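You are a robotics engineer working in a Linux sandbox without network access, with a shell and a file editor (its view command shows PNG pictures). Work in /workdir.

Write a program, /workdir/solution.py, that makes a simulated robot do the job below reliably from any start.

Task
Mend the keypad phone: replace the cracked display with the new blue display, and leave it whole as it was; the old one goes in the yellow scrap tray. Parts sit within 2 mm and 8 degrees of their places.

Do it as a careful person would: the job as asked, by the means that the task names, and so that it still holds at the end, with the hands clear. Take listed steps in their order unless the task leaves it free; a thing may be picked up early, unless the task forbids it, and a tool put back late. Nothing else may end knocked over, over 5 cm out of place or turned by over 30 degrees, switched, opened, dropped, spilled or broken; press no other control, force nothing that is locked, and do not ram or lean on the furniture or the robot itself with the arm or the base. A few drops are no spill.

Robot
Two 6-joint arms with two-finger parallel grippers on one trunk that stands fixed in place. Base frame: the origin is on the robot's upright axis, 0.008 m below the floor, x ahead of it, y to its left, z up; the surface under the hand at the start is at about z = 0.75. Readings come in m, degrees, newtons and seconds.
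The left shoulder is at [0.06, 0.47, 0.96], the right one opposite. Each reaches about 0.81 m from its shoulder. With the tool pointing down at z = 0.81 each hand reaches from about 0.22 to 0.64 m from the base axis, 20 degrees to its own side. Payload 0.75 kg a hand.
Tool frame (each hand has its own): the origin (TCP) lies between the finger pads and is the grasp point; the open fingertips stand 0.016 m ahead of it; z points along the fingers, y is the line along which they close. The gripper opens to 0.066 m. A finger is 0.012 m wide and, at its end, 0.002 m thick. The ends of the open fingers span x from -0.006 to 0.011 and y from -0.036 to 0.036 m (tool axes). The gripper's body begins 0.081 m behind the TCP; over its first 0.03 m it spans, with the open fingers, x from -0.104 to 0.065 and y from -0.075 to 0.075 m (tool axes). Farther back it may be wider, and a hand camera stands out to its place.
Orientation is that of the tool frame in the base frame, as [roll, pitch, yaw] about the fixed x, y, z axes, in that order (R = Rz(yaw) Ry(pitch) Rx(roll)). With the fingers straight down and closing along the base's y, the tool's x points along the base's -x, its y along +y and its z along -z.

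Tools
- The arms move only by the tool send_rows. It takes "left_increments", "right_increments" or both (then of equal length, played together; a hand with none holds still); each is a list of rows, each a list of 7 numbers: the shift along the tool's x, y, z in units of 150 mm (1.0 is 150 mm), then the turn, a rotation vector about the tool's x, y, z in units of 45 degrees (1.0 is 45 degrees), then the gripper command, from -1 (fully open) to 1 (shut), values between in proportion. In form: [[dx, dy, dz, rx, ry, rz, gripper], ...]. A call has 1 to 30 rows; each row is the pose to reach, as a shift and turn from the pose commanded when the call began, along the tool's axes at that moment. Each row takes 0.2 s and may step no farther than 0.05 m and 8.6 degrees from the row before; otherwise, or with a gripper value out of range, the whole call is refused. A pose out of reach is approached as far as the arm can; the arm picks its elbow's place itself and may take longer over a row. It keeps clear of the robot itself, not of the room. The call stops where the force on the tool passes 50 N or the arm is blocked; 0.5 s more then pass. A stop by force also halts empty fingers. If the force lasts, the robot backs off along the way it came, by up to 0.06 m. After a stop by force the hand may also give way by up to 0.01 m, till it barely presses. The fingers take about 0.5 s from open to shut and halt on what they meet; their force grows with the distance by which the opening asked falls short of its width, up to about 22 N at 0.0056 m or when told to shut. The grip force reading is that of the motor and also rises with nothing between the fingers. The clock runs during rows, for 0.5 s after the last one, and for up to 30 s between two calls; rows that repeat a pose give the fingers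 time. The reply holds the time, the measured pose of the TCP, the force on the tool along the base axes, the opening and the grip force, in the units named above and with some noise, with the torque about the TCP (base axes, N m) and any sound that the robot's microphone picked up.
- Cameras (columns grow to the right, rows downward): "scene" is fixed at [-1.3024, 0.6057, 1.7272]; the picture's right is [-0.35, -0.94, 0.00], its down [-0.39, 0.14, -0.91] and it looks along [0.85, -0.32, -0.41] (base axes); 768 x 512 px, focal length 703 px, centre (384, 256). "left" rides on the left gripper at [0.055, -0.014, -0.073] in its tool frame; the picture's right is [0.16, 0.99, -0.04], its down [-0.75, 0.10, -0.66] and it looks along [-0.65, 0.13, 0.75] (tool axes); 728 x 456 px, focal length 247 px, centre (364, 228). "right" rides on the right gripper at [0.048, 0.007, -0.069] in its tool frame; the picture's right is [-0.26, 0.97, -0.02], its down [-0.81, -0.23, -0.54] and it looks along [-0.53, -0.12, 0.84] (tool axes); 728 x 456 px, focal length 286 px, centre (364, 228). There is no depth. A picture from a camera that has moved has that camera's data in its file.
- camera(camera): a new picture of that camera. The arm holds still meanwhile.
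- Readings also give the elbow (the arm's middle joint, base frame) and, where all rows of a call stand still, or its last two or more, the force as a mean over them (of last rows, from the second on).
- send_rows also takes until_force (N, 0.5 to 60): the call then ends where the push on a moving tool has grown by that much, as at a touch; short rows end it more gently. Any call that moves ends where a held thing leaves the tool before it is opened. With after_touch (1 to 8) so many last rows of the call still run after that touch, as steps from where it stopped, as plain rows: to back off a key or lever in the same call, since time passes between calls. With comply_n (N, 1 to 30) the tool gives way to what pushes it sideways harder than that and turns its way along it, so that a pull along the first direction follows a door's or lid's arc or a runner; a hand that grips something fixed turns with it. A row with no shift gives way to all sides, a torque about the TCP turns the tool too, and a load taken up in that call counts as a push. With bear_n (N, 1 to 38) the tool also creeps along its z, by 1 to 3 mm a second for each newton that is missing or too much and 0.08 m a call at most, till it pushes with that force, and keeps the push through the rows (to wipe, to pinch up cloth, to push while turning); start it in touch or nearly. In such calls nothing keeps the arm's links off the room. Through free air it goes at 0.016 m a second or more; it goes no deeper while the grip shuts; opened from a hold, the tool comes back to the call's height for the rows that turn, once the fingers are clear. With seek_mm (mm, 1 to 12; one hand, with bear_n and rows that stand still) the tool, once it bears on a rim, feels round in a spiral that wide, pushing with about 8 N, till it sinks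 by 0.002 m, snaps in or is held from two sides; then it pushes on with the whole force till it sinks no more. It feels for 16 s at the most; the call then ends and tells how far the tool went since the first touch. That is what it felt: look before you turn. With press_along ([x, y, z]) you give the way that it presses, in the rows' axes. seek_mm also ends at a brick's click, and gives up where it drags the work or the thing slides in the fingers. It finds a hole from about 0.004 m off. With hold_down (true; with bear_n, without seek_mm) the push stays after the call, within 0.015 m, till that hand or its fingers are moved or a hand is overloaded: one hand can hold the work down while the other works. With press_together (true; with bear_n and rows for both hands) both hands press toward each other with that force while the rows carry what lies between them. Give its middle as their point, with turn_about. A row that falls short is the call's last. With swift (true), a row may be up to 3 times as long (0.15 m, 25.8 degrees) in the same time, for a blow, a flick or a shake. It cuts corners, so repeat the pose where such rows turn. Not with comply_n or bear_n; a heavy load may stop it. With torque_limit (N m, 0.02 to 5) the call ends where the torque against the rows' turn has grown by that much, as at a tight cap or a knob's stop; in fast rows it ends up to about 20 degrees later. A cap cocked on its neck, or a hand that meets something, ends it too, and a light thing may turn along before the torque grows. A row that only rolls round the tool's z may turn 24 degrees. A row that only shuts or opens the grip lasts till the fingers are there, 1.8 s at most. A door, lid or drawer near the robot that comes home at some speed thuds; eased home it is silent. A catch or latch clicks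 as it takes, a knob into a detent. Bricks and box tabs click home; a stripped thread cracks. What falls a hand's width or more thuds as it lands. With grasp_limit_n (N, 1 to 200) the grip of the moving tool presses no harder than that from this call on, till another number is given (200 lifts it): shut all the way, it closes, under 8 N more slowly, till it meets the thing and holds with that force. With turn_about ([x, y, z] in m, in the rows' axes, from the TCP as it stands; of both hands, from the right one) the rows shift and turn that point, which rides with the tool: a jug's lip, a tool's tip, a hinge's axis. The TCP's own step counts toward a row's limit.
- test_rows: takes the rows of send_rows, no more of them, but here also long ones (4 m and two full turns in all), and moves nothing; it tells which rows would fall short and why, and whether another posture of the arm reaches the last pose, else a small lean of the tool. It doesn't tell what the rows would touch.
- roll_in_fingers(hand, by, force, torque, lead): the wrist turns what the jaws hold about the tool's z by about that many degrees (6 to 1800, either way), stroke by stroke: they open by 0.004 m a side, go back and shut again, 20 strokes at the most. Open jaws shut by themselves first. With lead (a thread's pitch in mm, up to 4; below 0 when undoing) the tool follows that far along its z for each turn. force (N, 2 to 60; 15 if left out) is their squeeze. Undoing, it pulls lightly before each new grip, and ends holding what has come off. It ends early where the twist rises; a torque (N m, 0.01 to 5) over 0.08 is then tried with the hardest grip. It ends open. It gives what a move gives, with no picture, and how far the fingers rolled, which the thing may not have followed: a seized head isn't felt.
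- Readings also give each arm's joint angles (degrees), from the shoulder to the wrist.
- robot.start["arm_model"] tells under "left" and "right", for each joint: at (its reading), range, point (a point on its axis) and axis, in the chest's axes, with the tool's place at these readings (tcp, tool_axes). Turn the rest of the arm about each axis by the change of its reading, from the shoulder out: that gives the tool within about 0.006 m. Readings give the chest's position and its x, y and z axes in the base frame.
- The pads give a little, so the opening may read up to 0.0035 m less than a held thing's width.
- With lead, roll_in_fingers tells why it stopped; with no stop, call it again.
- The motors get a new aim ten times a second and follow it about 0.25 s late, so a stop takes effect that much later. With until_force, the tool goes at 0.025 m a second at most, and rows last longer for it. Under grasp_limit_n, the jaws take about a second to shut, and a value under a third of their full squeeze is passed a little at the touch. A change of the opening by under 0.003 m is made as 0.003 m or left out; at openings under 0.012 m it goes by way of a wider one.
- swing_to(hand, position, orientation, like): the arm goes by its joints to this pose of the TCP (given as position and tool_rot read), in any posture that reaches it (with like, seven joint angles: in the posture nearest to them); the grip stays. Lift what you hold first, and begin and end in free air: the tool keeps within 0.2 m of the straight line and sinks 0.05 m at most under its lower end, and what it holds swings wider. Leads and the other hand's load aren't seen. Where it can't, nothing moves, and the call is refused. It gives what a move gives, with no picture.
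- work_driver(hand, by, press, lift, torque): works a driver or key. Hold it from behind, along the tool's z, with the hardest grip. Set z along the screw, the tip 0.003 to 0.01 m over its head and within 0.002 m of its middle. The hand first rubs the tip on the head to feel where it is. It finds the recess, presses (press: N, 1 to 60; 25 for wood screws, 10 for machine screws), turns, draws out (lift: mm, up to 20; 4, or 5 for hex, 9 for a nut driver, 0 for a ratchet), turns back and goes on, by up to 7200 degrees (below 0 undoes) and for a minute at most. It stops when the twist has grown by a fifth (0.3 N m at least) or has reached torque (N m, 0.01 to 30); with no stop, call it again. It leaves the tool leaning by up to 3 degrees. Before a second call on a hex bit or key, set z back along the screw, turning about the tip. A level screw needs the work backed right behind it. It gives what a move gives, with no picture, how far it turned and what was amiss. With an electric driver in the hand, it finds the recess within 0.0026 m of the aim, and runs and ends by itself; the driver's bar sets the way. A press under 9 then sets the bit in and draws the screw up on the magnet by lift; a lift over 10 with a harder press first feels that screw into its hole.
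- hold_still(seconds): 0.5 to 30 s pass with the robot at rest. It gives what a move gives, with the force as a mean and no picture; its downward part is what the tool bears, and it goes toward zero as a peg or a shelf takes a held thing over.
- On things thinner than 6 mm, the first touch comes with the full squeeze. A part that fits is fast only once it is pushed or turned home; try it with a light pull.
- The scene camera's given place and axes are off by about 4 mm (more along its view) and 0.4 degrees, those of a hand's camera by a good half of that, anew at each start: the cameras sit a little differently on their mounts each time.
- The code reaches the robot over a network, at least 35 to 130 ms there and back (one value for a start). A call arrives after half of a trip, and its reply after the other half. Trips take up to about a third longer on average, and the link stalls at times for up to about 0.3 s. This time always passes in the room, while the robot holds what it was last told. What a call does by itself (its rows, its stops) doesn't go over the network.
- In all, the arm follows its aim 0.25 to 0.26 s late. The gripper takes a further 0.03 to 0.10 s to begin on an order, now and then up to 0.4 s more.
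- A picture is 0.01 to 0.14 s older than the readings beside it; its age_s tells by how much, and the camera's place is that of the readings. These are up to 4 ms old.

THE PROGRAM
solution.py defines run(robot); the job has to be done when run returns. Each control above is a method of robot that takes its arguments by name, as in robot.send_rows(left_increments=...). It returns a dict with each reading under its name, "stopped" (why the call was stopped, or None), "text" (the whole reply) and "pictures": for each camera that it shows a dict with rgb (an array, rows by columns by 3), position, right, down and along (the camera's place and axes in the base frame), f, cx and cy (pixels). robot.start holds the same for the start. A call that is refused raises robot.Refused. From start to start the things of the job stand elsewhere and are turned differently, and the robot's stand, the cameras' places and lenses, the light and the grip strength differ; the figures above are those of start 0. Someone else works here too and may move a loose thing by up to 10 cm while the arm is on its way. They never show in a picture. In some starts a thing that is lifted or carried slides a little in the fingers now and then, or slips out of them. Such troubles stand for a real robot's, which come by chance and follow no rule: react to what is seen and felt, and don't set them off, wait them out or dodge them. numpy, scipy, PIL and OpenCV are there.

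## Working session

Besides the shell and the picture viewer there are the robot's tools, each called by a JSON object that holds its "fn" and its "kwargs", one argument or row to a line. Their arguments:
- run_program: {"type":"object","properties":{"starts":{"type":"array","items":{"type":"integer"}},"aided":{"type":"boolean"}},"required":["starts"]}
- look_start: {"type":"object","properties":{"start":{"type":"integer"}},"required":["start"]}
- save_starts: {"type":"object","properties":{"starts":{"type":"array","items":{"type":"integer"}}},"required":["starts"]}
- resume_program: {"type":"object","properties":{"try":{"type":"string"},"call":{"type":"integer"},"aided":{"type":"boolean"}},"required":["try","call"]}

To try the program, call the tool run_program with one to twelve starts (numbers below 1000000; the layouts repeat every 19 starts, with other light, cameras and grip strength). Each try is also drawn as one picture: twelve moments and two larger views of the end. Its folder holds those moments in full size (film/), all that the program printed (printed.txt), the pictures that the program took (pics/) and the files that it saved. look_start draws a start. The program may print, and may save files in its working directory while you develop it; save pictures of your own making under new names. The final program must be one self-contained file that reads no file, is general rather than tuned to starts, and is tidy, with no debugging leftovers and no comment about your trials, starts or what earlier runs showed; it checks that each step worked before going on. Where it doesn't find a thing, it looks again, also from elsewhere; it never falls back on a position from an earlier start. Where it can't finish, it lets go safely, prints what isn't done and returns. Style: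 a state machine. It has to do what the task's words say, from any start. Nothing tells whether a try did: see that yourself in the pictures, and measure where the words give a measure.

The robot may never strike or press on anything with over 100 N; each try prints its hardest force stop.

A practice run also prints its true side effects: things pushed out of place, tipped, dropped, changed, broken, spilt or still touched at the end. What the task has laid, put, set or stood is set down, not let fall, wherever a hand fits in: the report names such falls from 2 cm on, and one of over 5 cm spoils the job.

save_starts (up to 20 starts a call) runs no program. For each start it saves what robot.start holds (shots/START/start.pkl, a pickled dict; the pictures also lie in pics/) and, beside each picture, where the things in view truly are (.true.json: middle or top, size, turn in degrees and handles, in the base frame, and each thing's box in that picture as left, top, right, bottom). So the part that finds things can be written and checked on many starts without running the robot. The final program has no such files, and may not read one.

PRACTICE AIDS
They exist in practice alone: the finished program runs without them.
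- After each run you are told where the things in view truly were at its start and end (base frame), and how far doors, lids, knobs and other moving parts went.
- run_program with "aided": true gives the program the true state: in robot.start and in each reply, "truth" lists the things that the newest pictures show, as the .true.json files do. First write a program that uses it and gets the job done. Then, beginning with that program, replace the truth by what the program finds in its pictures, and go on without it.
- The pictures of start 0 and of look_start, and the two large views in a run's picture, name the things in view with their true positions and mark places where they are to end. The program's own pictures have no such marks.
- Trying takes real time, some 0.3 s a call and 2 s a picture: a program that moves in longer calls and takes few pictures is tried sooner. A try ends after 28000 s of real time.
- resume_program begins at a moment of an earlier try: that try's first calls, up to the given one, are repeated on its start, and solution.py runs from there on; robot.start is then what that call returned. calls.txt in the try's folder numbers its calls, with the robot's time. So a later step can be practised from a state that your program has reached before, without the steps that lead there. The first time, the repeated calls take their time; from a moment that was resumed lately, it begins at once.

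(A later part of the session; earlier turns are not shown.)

```bash
cd /workdir && cat src/g_job.py
```

```text
# ---------------------------------------------------------------- the job

# Views of the closed phone for calibration: distance, yaw, lean and roll.
FAR_VIEWS = [(0.14, 0, 0, 0), (0.12, 40, 5, 0), (0.12, -40, 5, 0)]
NEAR_VIEWS = [(0.06, -60, 0, 0), (0.06, 0, 0, 14), (0.07, 0, 20, 0), (0.06, 0, 0, -14), (0.06, 60, 0, 0)]
# Rows of views over the table: how far ahead, how far aside the first one, and how high.
OUTLOOKS = [(0.29, 0.02, 0.22), (0.26, 0.03, 0.25), (0.33, 0.06, 0.17)]
CARRY_HEIGHT = 44 * MM
TOUCH, TUG, HOLD, PUSH, PULL, PRESS = 5, 14, 20, 27, 28, 38      # newtons
MOST_SETBACKS, MOST_STEPS = 8, 400


class Place(enum.Enum):
    TABLE = "on the table"
    TRAY = "in the scrap tray"
    PHONE = "in the phone"


State = enum.Enum("State", "FIND_PHONE CALIBRATE SURVEY PLAN REACH BRACE GRIP PULL LIFT PARK SCRAP INSERT "
                           "PRESS CHECK NEXT RECOVER LOOK_DOWN SEARCH EXAMINE TURN GIVE_UP FINISH END")


class Job:
    """The state machine: each state is the method of its name, and gives the next state."""

    def __init__(self, robot):
        self.robot, self.sounds = robot, []
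        self.arms = [Arm(robot, name, self.sounds) for name in ("left", "right")]
        self.high = min(arm.hand[2, 3] for arm in self.arms)
        self.set_scale(np.array([0.97, 0.97, 0.88]))
        self.main = self.helper = self.arm = self.phone = self.table = self.tray = self.board = None
        self.grasp = self.pinch = self.then = None
        self.way_back, self.bad_pinches, self.failed_steps = [], [], []
        self.pulling, self.heard_before, self.searches = False, 0, 0

    def set_scale(self, scale):
        self.scale = scale
        self.cover, self.keypad, self.clamp, self.old, self.new, self.receiver = self.parts = make_parts(scale)
        self.closed = (HOLDER + CLOSED_CASE).scaled(scale) + self.keypad.seated
        self.todo = [(self.cover, Place.TABLE), (self.keypad, Place.TABLE), (self.clamp, Place.TABLE),
                     (self.old, Place.TRAY), (self.new, Place.PHONE), (self.clamp, Place.PHONE),
                     (self.receiver, Place.PHONE), (self.keypad, Place.PHONE), (self.cover, Place.PHONE)]

    @property
    def part(self):
        return self.todo[0][0]

    @property
    def place(self):
        return self.todo[0][1]

    @property
    def setbacks(self):
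        return self.failed_steps.count(self.steps_left()[:1])

    def steps_left(self):
        return [f"{part.name} {place.value}" for part, place in self.todo]

    def note_setback(self, trouble):
        print(f"Setback: {trouble}")
        self.failed_steps.append(self.steps_left()[:1])

    def run(self):
        state = State.FIND_PHONE
        state = vars(self).pop('resumed', state)  #DEV
        for step in itertools.count():
            if state is State.END:
                return
            if step == MOST_STEPS:
                state = State.GIVE_UP
            dbg_state(self, state)  #DEV
            try:
                state = getattr(self, state.name.lower())()
            except (Setback, self.robot.Refused) as trouble:
                self.note_setback(trouble)
                state = self.after_setback(state, trouble)

    def after_setback(self, state, trouble):
        if state in (State.GIVE_UP, State.FINISH):
            return State.FINISH if state is State.GIVE_UP else State.END
        if self.setbacks > MOST_SETBACKS:
            return State.GIVE_UP
        if self.board is None:
            return State.FIND_PHONE if self.table is None else State.SURVEY
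        return State.LOOK_DOWN if isinstance(trouble, Lost) else State.RECOVER

    # Getting about

    def withdraw(self, arm):
        aside = shift(0.30, 0.75 * arm.shoulder[1], self.high) @ DOWN
        if norm(gap(arm.hand, aside)[:3]) > 0.03:
            arm.go(shift(z=np.clip(self.high - 0.2 - arm.hand[2, 3], 0.03, 0.08)) @ arm.hand)
            arm.go(aside, pace=0.04)

    def use(self, arm):
        self.arm = arm
        self.withdraw(self.arms[arm is self.arms[0]])

    def travel(self, goal, above=20 * MM):
        """Go low over the things to a point above the goal."""
        arm, level = self.arm, self.table.height + CARRY_HEIGHT
        if arm.hand[2, 3] < level - 3 * MM:
            arm.go(shift(z=level - arm.hand[2, 3]) @ arm.hand, pace=0.008)
        arm.go(shift(z=max(level - goal[2, 3], above)) @ goal, pace=0.02)
        arm.aim_at(goal)

    # Finding things

    def sight_phone(self, view, heights, near, radius):
        return view.search(self.closed, (RED, origin_of(self.cover.seat), 20 * MM), heights, near, radius, ROUGH)

    def first_views(self):
        for arm in self.arms:
            yield arm.look()
        for x, y in ((0.24, 0.05), (0.24, 0.16), (0.34, 0.05)):
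            for arm in self.arms:
                self.use(arm)
                arm.go(shift(x, np.sign(arm.shoulder[1]) * y, self.high) @ DOWN)
                yield arm.look()

    def find_phone(self):
        for view in self.first_views():
            sighting = self.sight_phone(view, self.high - np.arange(0.14, 0.40, 0.02), np.array([0.4, 0]), 0.35)
            if sighting:
                self.phone = levelled(sighting.frame)
                self.main, self.helper = sorted(self.arms, key=lambda arm: norm(arm.shoulder - origin_of(self.phone)))
                return State.CALIBRATE
        raise Setback("the phone is not to be seen")

    def study_phone(self, arm):
        """Calibrate an arm on the closed phone, whose size is measured on the way. Gives the phone's pose."""
        self.use(arm)
        phone, views, frames = self.phone, [], []
        heading = np.arctan2(*(origin_of(phone) - arm.shoulder)[1::-1])
        for plan in (FAR_VIEWS, NEAR_VIEWS):
            for distance, yaw, lean, roll in plan:
                arm.go(arm.vantage(origin_of(phone), distance, heading / 3 + yaw * DEG, lean * DEG, roll * DEG))
                view = arm.look()
                sighting = view.fit(self.closed, phone, ROUGH) or self.sight_phone(
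                    view, phone[2, 3] + np.arange(-0.04, 0.06, 0.012), origin_of(phone), 0.1)
                if sighting:
                    views.append(view)
                    frames.append(sighting.frame)
                    phone = levelled(sighting.frame)
            if len(views) < len(plan) - 1:
                raise Setback(f"the {arm.name} camera lost sight of the phone")
            for _ in range(2):
                phone, growth = arm.calibrate(views, frames, self.closed)
                self.set_scale(self.scale * growth)
                frames = [view.fit(self.closed, phone, CLOSE).frame for view in views]
        print('   ', arm.name, 'res %.2f' % arm.residual, len(views), 'scale', self.scale * 100, 'phone', origin_of(phone) / MM)  #DEV
        return phone

    def calibrate(self):
        self.phone = seen_by_helper = self.study_phone(self.helper)
        self.phone = self.study_phone(self.main)
        self.helper.base = self.phone @ inv(seen_by_helper)
        self.table = Table(self.phone[2, 3] + TABLE_LEVEL * self.scale[2])
        for part in self.parts:
            part.frame = self.phone @ part.seat
        return State.SURVEY

    def mistaken(self, view, part, sighting):
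        """Whether something else has been taken for a display: the new one's glass is plain and blue."""
        streaks, blue = view.glass(sighting.frame)
        if part in (self.old, self.new): print('      glass %.2f %.2f match %.2f' % (streaks, blue, sighting.matched), part.name)  #DEV
        return part is (self.old if streaks < 0.13 and blue > 0.1 else self.new)

    def spot(self, view, part, near, radius):
        """Look for a part that lies on the table or on something low. After a doubtful find, look beside it."""
        heights, found = self.table.height + part.size[2] + np.array([0, 10, 20, 30]) * MM, []
        for _ in range(3):
            sighting = view.search(part.shape, part.key, heights, near, radius, LYING)
            if sighting and not self.mistaken(view, part, sighting):
                found.append(sighting)
            if sighting is None or sighting.matched < 0.45 or (found and found[-1].matched > 0.75):
                break
            view.mask(part.corners(sighting.frame))
        view.refresh()
        return max(found, key=lambda sighting: sighting.matched, default=None)

    def overviews(self, arm, x, first, height):
        self.use(arm)
        arm.open_wide()
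        for y in first + np.array([0, 0.16, 0.32]):
            arm.go(shift(x, np.sign(arm.shoulder[1]) * y, self.table.height + height) @ spin(y=10 * DEG) @ DOWN)
            yield arm.look()

    def look_for(self, part):
        """Map the table anew, each time from other places, and find the part and the tray on it."""
        outlook, self.searches = OUTLOOKS[self.searches % len(OUTLOOKS)], self.searches + 1
        arms = sorted(self.arms, key=lambda arm: arm is not self.arm)
        views = [view for arm in arms for view in self.overviews(arm, *outlook)]
        self.table.forget()
        for view in views:
            self.table.note_bare(view)
            self.table.note_yellow(view)
        tray = self.table.tray()
        if tray is not None:
            self.tray = tray
        elif self.tray is None or self.place is Place.TRAY:
            raise Setback("the scrap tray is not to be seen")
        dbg_map(self)  #DEV
        found = filter(None, (self.spot(view, part, origin_of(view.hand), 0.32) for view in views))
        sighting = max(found, key=lambda sighting: sighting.matched * sighting.in_view, default=None)
        if not sighting:
            raise Setback(f"the {part.name} is not to be seen")
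        part.frame = levelled(sighting.frame)

    def survey(self):
        self.look_for(self.new)
        self.board = self.new.frame
        return State.PLAN

    def search(self):
        self.look_for(self.part)
        return State.PLAN

    def views_round(self, point, distance, yaws):
        for yaw in yaws:
            self.arm.go(self.arm.vantage(point, distance, yaw * DEG))
            self.arm.open_wide()
            yield self.arm.look()

    def look_down(self):
        """Look closely round the place where the part was last known."""
        part = self.part
        if part is self.receiver:
            return State.EXAMINE
        point = np.append(part.frame[:2, 3], self.table.height + 20 * MM)
        for view in self.views_round(point, 0.09, (0, 40, -40)):
            sighting = self.spot(view, part, point, 0.13)
            sighting = sighting and view.fit(part.shape, sighting.frame, LOOSE)
            if sighting: dbg_fit('down', part.frame, sighting)  #DEV
            if sighting and sighting.matched > 0.75 and sighting.in_view > 0.6:
                part.frame = sighting.frame
                return State.PLAN
        return State.SEARCH

    def examine(self):
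        """Find the stray receiver. It is so small that it takes views from several sides."""
        part, reach = self.part, 0.12 + 0.01 * self.setbacks
        near = self.phone @ part.seat if self.setbacks % 3 == 2 else part.frame
        point = np.append(near[:2, 3], self.table.height + part.size[2])
        grid = np.mgrid[-reach:reach:2 * MM, -reach:reach:2 * MM, :26 * MM:4 * MM].reshape(3, -1).T
        views = list(self.views_round(point, 0.6 * reach, (-50, 0, 50)))
        found = []
        for guess in itertools.islice(part.candidates(point + grid, views), 5):
            close = list(self.views_round(origin_of(guess), 0.035, (45, -45)))
            frame = part.locate(guess, close)
            found.append((part.certainty(frame, close), frame, close))
            for view in close: dbg_fit('examine', frame, view.fit(part.shape, frame, np.array(LEVEL) / 100))  #DEV
            print('    close %.2f' % found[-1][0], 'above table %.1f' % ((frame[2, 3] - point[2]) / MM))  #DEV
            if found[-1][0] > 0.8:
                break
        certainty, frame, close = max(found, key=lambda find: find[0])
        if certainty < 0.55 - 0.01 * self.setbacks:
            raise Lost(f"the {part.name} is not to be seen")
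        if frame[2, 3] < point[2] + 3.5 * MM:
            frame[2, 3] = point[2]
        part.find_mesh(frame, close)
        return State.NEXT if self.in_place(close[0]) else State.PLAN

    def sight_part(self, view):
        """Find the part where it lies under the hand. Tells whether it is about where it was thought to be."""
        part = self.part
        sighting = view.fit(part.shape, part.frame, part.spread)
        if part is not self.receiver and not (sighting and sighting.matched > 0.7):
            sighting = self.spot(view, part, origin_of(part.frame), 0.14) or sighting
            sighting = view.fit(part.shape, sighting.frame, part.spread)
        dbg_fit('take', part.frame, sighting)  #DEV
        needed = part.least_match if norm(gap(part.frame, sighting.frame)[:3]) < 3 * MM else 0.68
        if sighting.in_view < 0.4 or sighting.matched < needed:
            raise Lost(f"the {part.name} is not where it was")
        frame = sighting.frame if tilt_of(sighting.frame) > 4 * DEG else levelled(sighting.frame)
        moved, part.frame = gap(part.frame, frame), frame
        return norm(moved[:3]) < 15 * MM and norm(moved[3:]) < 10 * DEG

    def sight_held(self):
        """Measure how the part sits in the fingers. Gives the view."""
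        self.expect_held()
        part, view = self.part, self.arm.look()
        guesses = (view.hand @ shift(x * MM) @ spin(y=turn * part.spread[2]) @ inv(self.grasp)
                   for turn in (0, 2, -2) for x in (0, 5, -5))
        expected = view.hand @ inv(self.grasp)
        held = max((view.fit(part.shape, guess, part.spread) for guess in guesses),
                   key=lambda sighting: sighting.matched - 0.5 * norm(gap(expected, sighting.frame)[3:]))
        dbg_fit('held', expected, held)  #DEV
        if held and part.upright:
            self.grasp = inv(held.frame) @ view.hand
        part.frame = view.hand @ inv(self.grasp)
        return view

    def sight_body(self, view, guess):
        """The phone's body, by what shows of it beside the part."""
        beside = {self.cover: self.keypad.seated, self.keypad: self.clamp.seated}
        dbg_fit('body', guess, view.fit(beside.get(self.part, KEYPAD_POCKET.scaled(self.scale)), guess, CLOSE, (6, 4, 3, 2, 2)))  #DEV
        return view.fit(beside.get(self.part, KEYPAD_POCKET.scaled(self.scale)), guess, CLOSE, (6, 4, 3, 2, 2))

    def follow_body(self, view):
        """The body has some play in its holder: keep its place up to date while its empty pocket shows."""
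        if self.part in (self.new, self.clamp):
            body = self.sight_body(view, self.phone)
            if body.in_view > 0.15 and body.matched > 0.7:
                self.phone = shift(z=self.phone[2, 3] - body.frame[2, 3]) @ levelled(body.frame)

    def off_seat(self, body):
        """The part's pose as seen from its seat in the body."""
< truncated lines 309-357 >
...T] = arm.strain(self.phone @ part.seat @ grasp)
            options += [(cost + more, arm, grasp, pinch, then) for then, more in ways.items()]
        cost, arm, self.grasp, self.pinch, self.then = min(options, key=lambda option: option[0])
        if np.isinf(cost):
            raise Setback(f"the {part.name} is out of reach")
        print('   ', arm.name, 'cost %.1f' % cost, 'yaw %.0f' % (yaw_of(self.grasp @ DOWN) / DEG), 'lean %.0f' % (180 - tilt_of(self.grasp) / DEG), self.then)  #DEV
        self.use(arm)
        return State.REACH

    def free_spot(self):
        """A pose for the part on the bare table, within reach of the arm that needs it next."""
        part, table = self.part, self.table
        taken = table.under(self.phone, HOLDER_SIZE * self.scale) | table.under(self.board, 2 * self.new.size)
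        taken |= np.roll(~table.bare & (table.points[..., 0] > self.phone[0, 3] + 0.08), -9, axis=0)
        taken |= table.points[..., 0] > self.phone[0, 3] + 0.115
        for other in self.parts:
            if other is not part:
                taken |= table.under(other.frame, other.size)
        taker, leans = self.main, [0, 12] if part.upright else [-TURN_LEAN]
        if self.place is Place.TRAY:
            taker = min(self.arms, key=lambda arm: norm(arm.shoulder - origin_of(self.tray)))
        for margin in (16 * MM, 6 * MM, 0):
            room = part.size + 14 * MM + margin + 24 * MM * np.abs(self.grasp[:3, 1])
            frames = table.spots(room, taken) @ shift(z=part.size[2])
            way = origin_of(frames) - origin_of(self.phone)
            costs = (self.arm.strain(frames @ self.grasp) + 8 * norm(way, axis=1)
                     + np.min([taker.strain(frames @ part.grasp(lean * DEG)) + lean / 10 for lean in leans], axis=0))
            if self.place is Place.TABLE:
                costs += 3 * np.isfinite(self.helper.strain(frames @ part.grasp(20 * DEG)))
            if np.isfinite(costs).any() and costs.min() < (np.inf if margin == 0 else 7):
                print('    spot', origin_of(frames[costs.argmin()]) / MM, 'yaw %.0f cost %.1f margin %.0f' % (yaw_of(frames[costs.argmin()]) / DEG, costs.min(), margin / MM))  #DEV
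                return frames[costs.argmin()]
        raise Setback(f"there is no room for the {part.name} on the table")

    # Taking a part

    def holding(self):
        return self.arm.grip > 0.99 and self.arm.opening > self.pinch.width / 5

    def expect_held(self):
        if not self.holding():
            raise Setback(f"the {self.part.name} slipped out of the fingers")

    def reach(self):
        """Bring the open fingers down on both sides of the part."""
        arm, part = self.arm, self.part
        self.travel(part.frame @ self.grasp, above=35 * MM)
        arm.set_fingers(self.pinch.width + 14 * MM)
        for clearance in (7 * MM, 3 * MM):
            view = arm.look()
            if not self.sight_part(view):
                return State.PLAN
            if self.in_place(view):
                return State.NEXT
            arm.aim_at(part.frame @ self.grasp)
            if arm.off_line > 0.8 * MM or arm.height > part.depth + RUN_UP:
                arm.settle(part.depth + clearance, 0.8 * MM)
        if self.at_seat(): print('    was', fmt(gap(np.eye(4), self.off_seat(self.sight_body(LASTVIEW, self.phone).frame))))  #DEV
        if self.at_seat() and self.place is not Place.PHONE and not self.setbacks:
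            part.seat[2, 3] += self.off_seat(self.phone)[2, 3]
            self.new.seat = self.old.seat
        arm.set_fingers(self.pinch.width + (7 if self.bad_pinches else 10.5) * MM)
        arm.creep(0, TOUCH)
        if arm.height > 1.2 * MM:
            self.bad_pinches.append(self.pinch)
            raise Setback(f"the fingers don't get down beside the {part.name}")
        self.pulling = part.clicks and self.at_seat()
        return State.BRACE if self.pulling else State.GRIP

    def brace(self):
        """Hold the phone down at its lower end with the other hand, lest it comes out of its holder."""
        helper = self.helper
        spot = np.array([-46, 9 * np.sign(helper.shoulder[1]), 13.5 if self.part is self.cover else 4]) * MM
        point = origin_of(self.phone @ shift(*spot * self.scale))
        helper.set_fingers(8 * MM)
        way = helper.way_beside(self.main, point, self.table.height + 18 * MM)
        if way is None:
            return State.GRIP
        for hand in [shift(z=0.06) @ way[0], *way[:-1]]:
            helper.go(hand, pace=0.01 if self.way_back else 0.03)
            self.way_back.append(hand)
        helper.aim_at(way[-1])
        with contextlib.suppress(NoWay):
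            helper.creep(-10 * MM, HOLD)
        print('    helper', fmt(gap(helper.goal, helper.hand)), helper.force)  #DEV
        if abs(helper.height) > 7 * MM:
            raise Setback(f"the {helper.name} hand didn't come down on the phone")
        return State.GRIP

    def unbrace(self):
        helper = self.helper
        if self.way_back and helper.hand[2, 3] < self.way_back[-1][2, 3] - 8 * MM:
            with contextlib.suppress(NoWay):
                helper.aim_at(helper.hand)
                helper.ease()
                helper.creep(4 * MM, TOUCH)
        while self.way_back:
            with contextlib.suppress(NoWay):
                helper.go(self.way_back.pop(), pace=0.01)
        self.use(self.arm)

    def grip(self):
        arm, part = self.arm, self.part
        arm.set_fingers(0)
        print('    width %.1f for %.1f' % (arm.opening / MM, self.pinch.width / MM), fmt(gap(arm.goal, arm.hand)))  #DEV
        if abs(arm.opening - self.pinch.width) > 4 * MM or not self.holding():
            arm.set_fingers(self.pinch.width + 14 * MM)
            self.bad_pinches.append(self.pinch)
            raise Setback(f"the fingers didn't get hold of the {part.name}")
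        self.grasp = inv(part.frame) @ arm.hand
        arm.aim_at(arm.hand)
        return State.PULL if self.pulling else State.LIFT

    def pull(self):
        """Pull a part out of its catch. If the phone's body comes along, push it back into its holder."""
        arm, part = self.arm, self.part
        arm.creep(3 * MM, PULL)
        self.unbrace()
        if arm.height < part.depth + MM:
            arm.creep(part.depth + 1.5 * MM, PULL)
        view = self.sight_held()
        body = max((self.sight_body(view, guess) for guess in (self.phone, part.frame @ inv(part.seat))),
                   key=lambda sighting: sighting.matched)
        print('    apart', fmt(gap(np.eye(4), self.off_seat(body.frame))), 'height %.1f' % (arm.height / MM)); truths('body')  #DEV
        if arm.height < 3 * MM:
            raise Setback(f"the {part.name} doesn't come off")
        if body.matched < 0.5 or self.off_seat(body.frame)[2, 3] > arm.height / 3:
            self.pulling = False
            return State.LIFT
        self.note_setback(f"the phone's body came along with the {part.name}")
        self.heard_before = len(self.sounds)
        arm.creep(-3 * MM, PULL)
        self.release()
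        return State.PLAN if self.clicked() else State.PRESS

    def lift(self):
        arm = self.arm
        if arm.height < self.part.size[2]:
            arm.creep(self.part.size[2], TUG)
        self.expect_held()
        if arm.height < 3 * MM:
            self.release()
            raise Setback(f"the {self.part.name} is stuck")
        self.bad_pinches = []
        return self.then

    def turn(self):
        """Have the receiver set on its edge with the hand leaning the other way, so that it tips onto its next face."""
        self.grasp = shift(z=2 * MM) @ self.part.tipped(-2 * TURN_LEAN * DEG) @ self.grasp
        return State.PARK

    # Putting a part down

    def release(self):
        arm = self.arm
        self.part.frame = levelled(arm.hand @ inv(self.grasp))
        arm.ease()
        arm.set_fingers(arm.opening + 8 * MM)
        arm.steer(*[arm.on_line(arm.height + rise * MM, 1) for rise in (2, 6, 10, 14)])

    def set_down(self, frame):
        arm = self.arm
        arm.aim_at(frame @ self.grasp)
        arm.settle(8 * MM, 2.5 * MM)
        arm.creep(-9 * MM, TOUCH)
        self.expect_held()
        print('    touch', fmt(gap(arm.goal, arm.hand)), arm.force)  #DEV
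        if not -7 * MM < arm.height < 4 * MM:
            self.table.bare &= ~self.table.under(frame, self.part.size)
            raise Setback(f"the {self.part.name} didn't come to rest where it should")
        self.release()

    def park(self):
        frame = self.free_spot()
        self.travel(frame @ self.grasp)
        self.sight_held()
        self.set_down(frame)
        if not self.part.upright:
            return State.EXAMINE
        return State.NEXT if self.place is Place.TABLE else State.PLAN

    def scrap(self):
        arm, part = self.arm, self.part
        for _ in range(4):
            self.travel(self.tray_pose(arm, self.grasp)[0] @ self.grasp, above=40 * MM)
            view = self.sight_held()
            view.mask(part.corners(part.frame))
            self.table.note_yellow(view)
            tray = self.table.tray()
            if tray is None:
                return State.PARK
            moved, self.tray = norm(gap(self.tray, tray)[:3]), tray
            dbg_map(self)  #DEV
            frame, cost = self.tray_pose(arm, self.grasp)
            if np.isinf(cost):
                return State.PARK
            if moved < 12 * MM:
                break
        self.set_down(frame)
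        view = arm.look()
        self.sight_part(view)
        print('    yellow %.2f' % self.yellow_round(view)); truths('cracked', 'scrap tray')  #DEV
        if self.yellow_round(view) < 0:
            raise Setback(f"the {part.name} doesn't lie in the tray")
        return State.NEXT

    def insert(self):
        """Lower the part onto its seat, again and again until it sinks in."""
        arm, part = self.arm, self.part
        self.travel(self.phone @ part.seat @ self.grasp)
        self.heard_before = len(self.sounds)
        for attempt in range(9):
            if attempt % 3 == 0:
                arm.settle(part.size[2] + 6 * MM, 1.5 * MM)
                view = self.sight_held()
                view.mask(part.corners(part.frame))
                self.follow_body(view)
                goal = self.phone @ part.seat @ self.grasp
                if arm.spare_reach(goal) < 10 * MM or (part.seat @ self.grasp)[2, 3] < -0.3 * MM:
                    return State.PARK
                arm.aim_at(goal)
            arm.settle(part.rim + 2.5 * MM, 0.5 * MM, engaged=part.rim - 0.3 * MM)
            arm.creep(-2 * MM, TUG if part.clicks and attempt % 3 == 2 else TOUCH)
            print('    peck', fmt(gap(arm.goal, arm.hand)), arm.force, self.sounds[self.heard_before:])  #DEV
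            if not part.clicks or arm.height > 2.8 * MM:
                self.heard_before = len(self.sounds)        # any click was that of the body in its holder
            if self.clicked() or arm.height < ((2 if part.clicks else 0.6) + attempt / 12) * MM:
                break
            if part.rests_on and attempt == 5:
                self.todo[:0] = [(part, Place.TABLE), (part.rests_on, Place.PHONE)]
                raise Setback(f"the {part.name} doesn't go down over the {part.rests_on.name}")
        if part.clicks and not self.clicked():
            arm.creep(-2 * MM, PUSH)
            print('    push', fmt(gap(arm.goal, arm.hand)), arm.force, self.sounds[self.heard_before:])  #DEV
        self.expect_held()
        self.release()
        return State.CHECK

    def clicked(self):
        return self.sounds[self.heard_before:][-1:] == ["snap"]

    def press(self):
        """Press the part home with the fingertips on its two side rails."""
        arm, part = self.arm, self.part
        hand = part.frame @ pose(self.grasp[:3, :3])
        arm.aim_at(hand)
        arm.set_fingers(part.size[1] - 7 * MM)
        arm.settle(4 * MM, 0.6 * MM)
        arm.creep(-4 * MM, PRESS)
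        print('    press', fmt(gap(arm.goal, arm.hand)), arm.force, arm.opening, self.sounds[self.heard_before:])  #DEV
        arm.ease()
        arm.go(shift(z=15 * MM) @ hand, pace=0.005)
        if not self.clicked():
            raise Setback(f"the {part.name} doesn't click home")
        return State.NEXT if self.place is Place.PHONE else State.PLAN

    def check(self):
        """See that the part sits in its seat, and that no catch has been left open."""
        arm, part = self.arm, self.part
        arm.open_wide()
        view = arm.look()
        self.follow_body(view)
        sighting = view.fit(part.mark, self.phone @ part.seat, part.spread)
        dbg_fit('check', self.phone @ part.seat, sighting); truths('body', part.name[-6:] if part is not self.new else 'new')  #DEV
        if not sighting or (part is self.receiver and sighting.matched < 0.6):
            raise Lost(f"the {part.name} is not in its seat")
        part.frame = sighting.frame
        if not (self.seated() or self.clicked()):
            raise Setback(f"the {part.name} sits askew")
        open_catches = sum(later.clicks for later, place in self.todo[1:] if place is Place.PHONE)
        if part.clicks and (not self.clicked() or self.sounds.count("pop") - self.sounds.count("snap") > open_catches):
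            return State.PRESS
        return State.NEXT

    def next(self):
        self.todo.pop(0)
        self.bad_pinches, self.searches = [], 0
        if not self.todo:
            return State.FINISH
        return State.CHECK if self.part is self.receiver else State.PLAN

    # When something has gone wrong, and the end

    def let_go(self):
        """Lower what the hand holds until it rests, and open the fingers."""
        self.arm.aim_at(self.arm.hand)
        self.arm.creep(self.table.height - self.arm.hand[2, 3], TOUCH)
        self.release()

    def recover(self):
        self.unbrace()
        if self.pulling and self.holding():
            self.let_go()
        self.pulling = False
        self.arm.go(shift(z=15 * MM) @ self.arm.hand, pace=0.005)
        if self.holding():
            return State.PARK
        if self.arm.grip > 0.99:
            self.part.frame = levelled(self.arm.hand @ inv(self.grasp))
            if self.part is self.clamp:
                self.receiver.frame = self.clamp.frame @ inv(self.clamp.seat) @ self.receiver.seat
            return State.LOOK_DOWN
        if self.part is self.receiver:
            return State.EXAMINE
        return State.PLAN if self.setbacks % 2 or self.pinch in self.bad_pinches else State.SEARCH

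    def give_up(self):
        print("Not done: " + "; ".join(self.steps_left()))
        if self.way_back:
            self.unbrace()
        if self.arm is not None and self.holding():
            self.let_go()
        return State.FINISH

    def finish(self):
        for arm in self.arms:
            self.withdraw(arm)
        return State.END


def run(robot):
    Job(robot).run()
```

```bash
cd /workdir && sed -n 305,360p src/g_job.py; cat src/e_arm.py
```

```text
                self.phone = shift(z=self.phone[2, 3] - body.frame[2, 3]) @ levelled(body.frame)

    def off_seat(self, body):
        """The part's pose as seen from its seat in the body."""
        return inv(body @ self.part.seat) @ self.part.frame

    def at_seat(self):
        return norm(origin_of(self.off_seat(self.phone))) < 6 * MM

    def seated(self):
        off, slack = self.off_seat(self.phone), 2.2 if self.part.clicks else 1 + self.setbacks / 6
        return norm(off[:2, 3]) < 1.7 * MM and off[2, 3] < 1.2 * MM * slack and tilt_of(off) < 1.4 * DEG * slack

    def yellow_round(self, view):
        """From -1 to 1: how much of what lies round the part is the tray's yellow."""
        seen, colours = view.colours(carried(self.part.frame, ROUND_DISPLAY))
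        return np.mean(yellowness(*colours) * seen)

    def in_place(self, view):
        """Whether the part already lies where this step would put it."""
        if self.place is Place.TRAY:
            return self.yellow_round(view) > 0.5 and tilt_of(self.part.frame) < 4 * DEG
        return self.place is Place.PHONE and not self.part.clicks and self.part.upright and self.seated()

    # Choosing

    def tray_pose(self, arm, grasp):
        """The best pose for the cracked display in the tray, and its cost."""
        yaws = np.arange(0, 360, 15) * DEG
        frames = self.tray @ shift(z=self.old.size[2]) @ pose(rotation(yaws[:, None] * [0, 0, 1]))
        across = (inv(self.tray) @ frames @ grasp)[:, 1, 1] ** 2
        costs = arm.strain(frames @ grasp) + 1.5 * across
        return frames[costs.argmin()], costs.min()

    def plan(self):
        """Choose arm and grasp; where none serves for the whole way, the part goes by way of the table."""
        if self.place is Place.TRAY and self.table.tray() is None:
            return State.SEARCH
        part, options = self.part, []
        arms, pinches = [self.main] if self.at_seat() else self.arms, part.pinches
        if self.at_seat() or not self.bad_pinches:
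            pinches = pinches[::3] if part in (self.old, self.new) else pinches[:1]
        for arm, pinch, backward, lean in itertools.product(arms, pinches, (False, True), part.leans):
            grasp = part.grasp(lean * DEG, pinch, backward)
            cost = (arm.strain(part.frame @ grasp) + (lean / 10) ** 2 + max(pinch.cost, backward)
                    + 14 * self.bad_pinches.count(pinch))
            ways = {State.PARK: 12}
            if self.place is Place.TRAY:
                ways[State.SCRAP] = self.tray_pose(arm, grasp)[1]
            if not part.upright and lean == (TURN_LEAN if backward else -TURN_LEAN):
                ways[State.TURN] = -20
            if self.place is Place.PHONE and arm is self.main and part.upright and not (pinch.cost or backward):
                ways[State.INSERT] = arm.strain(self.phone @ part.seat @ grasp)
            options += [(cost + more, arm, grasp, pinch, then) for then, more in ways.items()]
        cost, arm, self.grasp, self.pinch, self.then = min(options, key=lambda option: option[0])
        if np.isinf(cost):
# ---------------------------------------------------------------- an arm

JOINTS = [0, 1, 3, 4, 5, 6]
FULL_OPENING = 0.066
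TIP = shift(3.0 * MM, 0, 15.1 * MM)          # the hand's frame: between the very ends of the fingers
DOWN = spin(y=np.pi)
GRIPPER_CORNERS = np.array([(-107, 0, -110), (62, 0, -110), (35, 75, -110), (35, -75, -110)]) * MM
TRUNK_FRONT, TRUNK_TOP = 0.175, 0.84
# Calibration: joint offsets, sag under gravity, and the camera's error on its mount.
CALIBRATION_SPREAD = np.array([2 * DEG] * 6 + [1 * DEG] * 3 + [3 * MM] * 3 + [0.3 * DEG] * 3)
# A joint comes to rest about DROOP off its aim, and short of it by PLAY in the direction it was going.
DROOP = np.radians([0, 0.7, -0.2, 0, 0.1, 0])
PLAY = np.radians([0.13, 0.8, 0.25, 0.22, 0.2, 0.2])
STIFFNESS = np.array([150, 300, 250, 100, 200, 10])     # N m per radian
# Turns per metre of rise for the joints that an upright move would leave idle within their play.
IDLE_TURNS = np.radians([16, 0, -40, 0, 0, 24])
RUN_UP = 14 * MM
STEP = 2 * MM


def box_edges(low, high):
    """Points along the edges of a box."""
    grid = np.array(list(itertools.product(*map(np.linspace, low, high, np.int32((high - low) / 0.02) + 2))))
    return grid[np.sum((grid == low) | (grid == high), axis=1) >= 2]


class Arm:
    """Kinematics, calibration and basic moves. Poses are those of the fingertips, as they truly are."""

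    def __init__(self, robot, name, sounds):
        self.robot, self.name, self.sounds = robot, name, sounds
        start = robot.start
        model = start["arm_model"][name]
        chest = pose(square_axes(start["chest axes"]), start["chest position"])
        axes = np.array(model["axis"])[JOINTS] @ chest[:3, :3].T
        self.axes = axes / norm(axes, axis=1, keepdims=True)
        self.pivots = carried(chest, np.array(model["point"])[JOINTS])
        self.limits = np.radians(model["range"])[JOINTS]
        self.zero = np.radians(model["at"])[JOINTS]
        self.rest = chest @ pose(square_axes(model["tool_axes"]), model["tcp"]) @ TIP
        self.wrist = carried(inv(self.rest), self.pivots[4:5])
        self.length = norm(self.pivots[2] - self.pivots[1]) + norm(self.pivots[4] - self.pivots[2])
        self.calibration, self.base = np.zeros(15), np.eye(4)
        self.joints = self.zero
        self.read(start)
        self.aim, self.grip, self.droop = self.joints, -1.0, DROOP
        self.goal = self.foot = self.rise = self.give = None
        self.mount = inv(self.forward(self.joints)) @ camera_frame(start["pictures"][name])

    # Kinematics

    def forward(self, joints):
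        turns = rotation((joints - self.zero)[..., None] * self.axes)
        links = pose(turns, self.pivots - np.einsum("...ij,...j->...i", turns, self.pivots))
        hand = self.rest
        for joint in range(5, -1, -1):
            hand = links[..., joint, :, :] @ hand
        return hand

    def jacobian(self, joints):
        hands = self.forward(joints + 1e-5 * np.eye(7, 6))
        turns = Rotation.from_matrix(hands[:6, :3, :3] @ hands[6, :3, :3].T).as_rotvec()
        return np.hstack([origin_of(hands[:6]) - origin_of(hands[6]), turns]).T * 1e5

    def solve(self, hand, joints):
        for _ in range(30):
            error = gap(self.forward(joints), hand)
            if np.abs(error).max() < 1e-6:
                break
            slope = self.jacobian(joints)
            step = np.linalg.solve(slope.T @ slope + 1e-4 * np.eye(6), slope.T @ error)
            joints = joints + step * min(1, 0.25 / (np.abs(step[:5]).max() + 1e-9))
        return np.append(joints[:5], wrapped(joints[5]))

    def sag(self, joints, calibration):
        levers = np.sin(np.cumsum(joints[..., [1, 2, 4]], -1))
        moments = levers @ [[0.7, 0, 0], [0.5, 1, 0], [0.1, 0.2, 1]]
        return calibration[:6] + (moments * calibration[6:9]) @ np.eye(6)[[1, 2, 4]]

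    def hand_at(self, joints):
        return self.base @ self.forward(joints + self.sag(joints, self.calibration))

    def joints_for(self, hand, near=None):
        near = self.joints if near is None else near
        true = self.solve(inv(self.base) @ hand, near)
        return true - self.sag(true - self.sag(true, self.calibration), self.calibration)

    def eye_in_hand(self, calibration=None):
        calibration = self.calibration if calibration is None else calibration
        return nudged(self.mount, calibration[..., 9:])

    @property
    def hand(self):
        return self.hand_at(self.joints)

    @property
    def shoulder(self):
        return carried(self.base, self.pivots)[1]

    def spare_reach(self, hand):
        return self.length - norm(carried(hand, self.wrist)[..., 0, :] - self.shoulder, axis=-1)

    def strain(self, hands):
        """How awkward each of these poses is for fine work; infinite where it can't be done."""
        outward = (origin_of(hands) - self.shoulder)[..., :2]
        twist = np.abs(wrapped(np.arctan2(-hands[..., 1, 0], -hands[..., 0, 0])
                               - np.arctan2(outward[..., 1], outward[..., 0])))
        spare = self.spare_reach(hands)
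        clear = carried(hands, GRIPPER_CORNERS)[..., 0].min(-1) > TRUNK_FRONT + 15 * MM
        return np.where(clear & (spare > 20 * MM) & (twist < 163 * DEG),
                        (40 * MM / np.maximum(spare, MM)) ** 2 + (1 + hands[..., 0, 0]), np.inf)

    def boxes(self):
        """The low and high corners of boxes round the hand's fingers, camera, rail, motor, bracket and wrist."""
        half, eye = self.opening / MM / 2, origin_of(self.mount) / MM
        return np.array([[(-23, -half - 26, -92), (18, half + 26, -50)], [eye - 12, eye + (12, 12, 5)],
                         [(-22, -75, -111), (18, 75, -91)], [(-42, -16, -150), (10, 16, -111)],
                         [(-113, -21, -146), (-50, 21, -105)], [(-28, -28, -235), (26, 28, -150)]]) * MM

    def elbow_room(self, hands, other, floor):
        """For each pose, how far the hand stays from the other hand, from the trunk and above a floor."""
        points = carried(hands, np.vstack([box_edges(*box) for box in self.boxes()]))
        theirs = carried(inv(other.hand), points)
        gaps = [np.maximum(low - theirs, theirs - high).max(-1) for low, high in other.boxes()]
        trunk = np.maximum(points[..., 0] - TRUNK_FRONT, points[..., 2] - TRUNK_TOP)
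        if hands.ndim == 2: print('    room', np.min(gaps) / MM // 1, trunk.min() / MM // 1, (points[..., 2].min() - floor) / MM // 1)  #DEV
        return np.min(gaps + [trunk - 5 * MM, points[..., 2] - floor], axis=(0, -1))

    def way_beside(self, other, point, floor):
        """Poses that bring the fingertips in from the side and down on a point under the other hand, or None."""
        angles = list(itertools.product(range(-90, 91, 10), range(-60, -34, 5), range(-30, 31, 15)))
        ends = pose(Rotation.from_euler("ZYZ", angles, degrees=True).as_matrix(), point) @ DOWN
        ends = ends[self.spare_reach(ends) > 20 * MM]
        stops = np.array([(0, 130, 30), (0, 85, 25), (0, 40, 22), (0, 0, 20), (0, 0, 0)]) * MM
        stops = pose(origin=stops * [1, np.sign(self.shoulder[1]), 1])
        rooms = np.min([self.elbow_room(stop @ ends, other, floor) for stop in stops], axis=0)
        options = []
        for end, room in zip(ends[rooms > 0], rooms[rooms > 0]):
            joints = self.joints_for(end)
            free = np.min(np.diff(self.limits)[:, 0] / 2 - np.abs(joints - self.limits.mean(1)))
            roll, bend = joints[3:5] / DEG
            margins = np.array([room / (3 * MM), free / DEG - 1, bend / 3 - 3, 15 - abs(roll) / 10])
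            if margins.min() > 0:
                options.append((np.sum(margins ** -2), end))
        for _, end in sorted(options, key=lambda option: option[0])[:40]:
            aims = np.array([self.joints_for(stop @ end) - self.droop for stop in (*stops, shift(z=-8 * MM))])
            if self.allowed(self.rows(self.forward(self.aim), self.forward(aims))):
                print('    brace', np.round(Rotation.from_matrix((end @ DOWN)[:3, :3]).as_euler('ZYZ', degrees=True) * [1, -1, 1] + [180, 0, 180] + 180) % 360 - 180, 'cost %.2f' % _, 'rank', sum(o[0] < _ for o in options), np.round(self.joints_for(end) / DEG)); self.elbow_room(end, other, floor)  #DEV
                return stops @ end
        return None

    # Talking to the robot

    def read(self, reply):
        name = self.name
        axes = Rotation.from_euler("xyz", reply[name + "_tool_rot"], degrees=True).as_matrix()
        self.joints = self.solve(pose(axes, reply[name + "_position"]) @ TIP,
                                 np.radians(reply[name + "_joint angles"])[JOINTS])
        self.force = np.array(reply[name + "_contact_force"])
        self.opening = reply[name + "_grip_width"]

    def listen(self, reply):
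        self.sounds += re.findall("snap|pop", str(reply.get("heard")))

    def look(self):
        reply = self.robot.camera(camera=self.name)
        self.listen(reply)
        return View(self, reply["pictures"][self.name])

    def rows(self, start, hands):
        steps = TIP @ inv(start) @ hands @ inv(TIP)
        turns = Rotation.from_matrix(steps[:, :3, :3]).as_rotvec() / (45 * DEG)
        return {self.name + "_increments": np.c_[origin_of(steps) / 0.15, turns, [self.grip] * len(steps)].tolist()}

    def allowed(self, rows):
        return "every row is in reach" in self.robot.test_rows(**rows)["text"]

    def send(self, hands, aim):
        """Run through these poses, one a row; the last belongs to the joint angles aim."""
        last = self.forward(self.aim)
        for chunk in np.array_split(np.array(hands), (len(hands) + 21) // 22):
            if not self.allowed(self.rows(last, chunk)):
                self.aim = self.solve(last, self.joints)
                raise NoWay(f"the {self.name} arm can't reach there")
            reply = self.robot.send_rows(**self.rows(last, chunk))
            self.read(reply)
            self.listen(reply)
            if reply["stopped"] or "out of reach" in reply["text"]:
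                self.aim = self.joints
                raise Setback(f"the {self.name} arm was stopped: {reply['stopped'] or 'out of reach'}")
            last = chunk[-1]
        self.aim = aim

    # Moves

    def steer(self, *aims):
        """Run through these joint aims, one a row; a long step is cut into several."""
        rows = []
        for last, aim in zip((self.aim,) + aims, aims):
            step = gap(self.forward(last), self.forward(aim))
            rows.extend(np.linspace(last, aim, int(max(norm(step[:3]) / 0.04, norm(step[3:]) / (7 * DEG))) + 2)[1:])
        self.send(self.forward(np.array(rows)), aims[-1])

    def glide(self, aim, pace):
        """Go straight to new joint aims, pace metres a row, turning the wrist the way its limits allow."""
        ends = origin_of(self.forward(np.array([self.aim, aim])))
        axes = self.forward(np.linspace(self.aim, aim, 21))[:, :3, :3]
        turn = 20 * Rotation.from_matrix(axes[1:] @ np.swapaxes(axes[:-1], 1, 2)).magnitude().max()
        count = int(max(norm(ends[1] - ends[0]) / pace, turn / (7 * DEG))) + 2
        hands = pose(self.forward(np.linspace(self.aim, aim, count))[:, :3, :3], np.linspace(*ends, count))
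        self.send(list(hands[1:]) + [hands[-1]], aim)

    def go(self, hand, pace=0.03):
        """Go to a pose, to within a few mm."""
        if self.spare_reach(hand) < 5 * MM:
            raise NoWay(f"the {self.name} arm can't reach there")
        goal = self.joints_for(hand)
        aim = goal - self.droop + np.clip(goal - self.joints, -PLAY, PLAY)
        self.glide(np.clip(aim, self.limits[:, 0] + DEG, self.limits[:, 1] - DEG), pace)

    def set_fingers(self, opening):
        self.grip = float(np.clip(1 - 2 * opening / FULL_OPENING, -1, 1))
        self.steer(*[self.aim] * 4)

    def open_wide(self):
        if self.grip > -1:
            self.set_fingers(FULL_OPENING)

    # Fine moves, along the upright line through a goal

    def aim_at(self, goal):
        self.goal, self.foot = goal, self.joints_for(goal)
        slope = self.jacobian(self.foot)
        self.give = slope[2] / STIFFNESS
        self.rise = IDLE_TURNS.copy()
        self.rise[[1, 3, 4]] = np.linalg.solve(slope[:3, [1, 3, 4]], [0, 0, 1] - slope[:3] @ IDLE_TURNS)
        if tilt_of(goal @ DOWN) > 35 * DEG or norm(slope[3:] @ self.rise) > 0.2 * DEG / MM:
            self.rise = np.linalg.solve(slope, np.eye(6)[2])

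    @property
    def height(self):
        return self.hand[2, 3] - self.goal[2, 3]

    @property
    def off_line(self):
        return norm(gap(self.hand, self.goal)[:2])

    def on_line(self, height, way):
        """The aim that brings the hand to this height, going up (way 1) or down (way -1)."""
        return self.foot + height * self.rise - self.droop + way * PLAY * np.sign(self.rise)

    def settle(self, height, tolerance, engaged=-np.inf, tries=6):
        """Come down to this height, the same way each time, and learn the droop until the line is met.

        A hand that has got below the height engaged stays there.
        """
        for attempt in range(tries):
            if self.off_line > 5 * MM or abs(self.height - height) > RUN_UP:
                self.glide(self.on_line(height + RUN_UP, 1), 0.02)
            self.steer(*[self.on_line(height + share * RUN_UP, 1) for share in (0.3, 0.7, 1)],
                       *[self.on_line(height + share * RUN_UP, -1) for share in np.linspace(1, 0, 8)])
            error = self.joints - self.foot - height * self.rise
            self.droop = self.droop + np.clip(error, -DEG, DEG) * (0.7 if self.off_line > 1.5 * MM else 0.3)
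            dbg('settle', self, height)  #DEV
            met = self.off_line < tolerance * (1 + attempt / tries) and abs(self.height - height) < 2 * MM
            if met or self.height < engaged:
                break

    def creep(self, height, force):
        """Go to this height in short steps, leaning straight on what is in the way with up to this force."""
        way, effort = np.sign(height - self.height), 0.0
        while way * (height - self.height) > 0.6 * MM and effort < force + 5:
            start = self.height
            step = min(way * (height - start) / 2, STEP)
            self.steer(self.on_line(start + way * step, way) + way * effort * self.give)
            dbg('creep %.1f' % effort, self, start + way * step)  #DEV
            if way * (self.height - start) > 0.25 * MM:
                effort *= 0.8
            elif -way * self.force[2] < force:
                effort += 0.6 + min(effort / 2, 2.5)
            else:
                break

    def ease(self):
        """Take the push off the hand where it stands."""
        self.steer(self.joints - self.droop - 0.5 * PLAY * np.sign(self.rise))

    def vantage(self, point, distance, yaw, lean=0.0, roll=0.0):
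        """A pose that shows the point between the fingertips; it gives way as reach and trunk demand."""
        eye = origin_of(self.eye_in_hand())
        ahead = eye + ([6 * MM, 0, 0] - eye) * (1 - distance / eye[2])
        hand = spin(z=yaw) @ spin(x=roll) @ spin(y=-lean) @ DOWN @ shift(*-ahead)
        axis = np.cross(point - self.shoulder, [0, 0, 1])
        for tilt in np.arange(0, 45, 2) * DEG:
            leaning = pose(rotation(axis / norm(axis) * tilt), point) @ hand
            if self.spare_reach(leaning) > 25 * MM:
                break
        return shift(max(TRUNK_FRONT + 15 * MM - carried(leaning, GRIPPER_CORNERS)[:, 0].min(), 0)) @ leaning

    # Calibration

    def finger_edges(self, views):
        """The open fingers' outline, which stands out in the mean of several views."""
        mean = copy.copy(views[0])
        mean.rgb = np.mean([view.rgb for view in views], axis=0)
        mean.log, mean.clear = np.log(mean.rgb + LOG_FLOOR), np.ones_like(mean.clear)
        shape = finger_shape(mean.opening)
        offsets = np.array(list(itertools.product(range(-6, 7), range(-6, 7), range(-14, 15, 2)))) * MM
        frames = mean.eye @ pose(origin=offsets) @ inv(mean.eye) @ mean.hand
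        guess = frames[mean.likeness(shape, frames, 2.0).argmax()]
        sighting = mean.fit(shape, guess, (3 * MM, 3 * MM, 0.4 * DEG, 0.4 * DEG), (3, 2, 2))
        if not sighting:
            raise Setback(f"the {self.name} camera doesn't show its fingers clearly")
        return mean.edges(shape, sighting.frame, 2)[0]

    def calibrate(self, views, frames, shape):
        """Adjust joints and camera until all views agree on one level shape. Gives its pose and growth."""
        edges = [view.edges(shape, frame, 2)[0] for view, frame in zip(views, frames)]
        fingers = self.finger_edges(views)
        joints = np.array([view.joints for view in views])
        start = levelled(inv(self.base) @ frames[-1])

        def unpack(values):
            calibration, step, growth, wobble = np.split(values, [15, 19, 21])
            frame = nudged(start, np.r_[step[:3], 0, 0, step[3]])
            return calibration, frame, 1 + growth[[0, 0, 1]], wobble.reshape(-1, 6)

        def misses(values):
            calibration, frame, growth, wobble = unpack(values)
            eye = self.eye_in_hand(calibration)
            eyes = inv(frame) @ self.forward(joints + self.sag(joints, calibration) + wobble) @ eye
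            return np.concatenate([e.misses(at, growth) for e, at in zip(edges, eyes)] + [fingers.misses(eye)])

        spread = np.r_[CALIBRATION_SPREAD, [0.1] * 6, [0.06 * DEG] * joints.size]
        values = np.r_[self.calibration, np.zeros(len(spread) - 15)]
        for width in (200, 1):
            values = robust_fit(misses, values, spread, width, 3)
        if np.median(np.abs(misses(values))) > 0.6:
            raise Setback(f"the views of the {self.name} camera don't agree")
        self.calibration, frame, growth, _ = unpack(values)
        self.residual = np.median(np.abs(misses(values)))  #DEV
        self.base = np.eye(4)
        for view in views:
            view.refresh()
        return frame, growth
```

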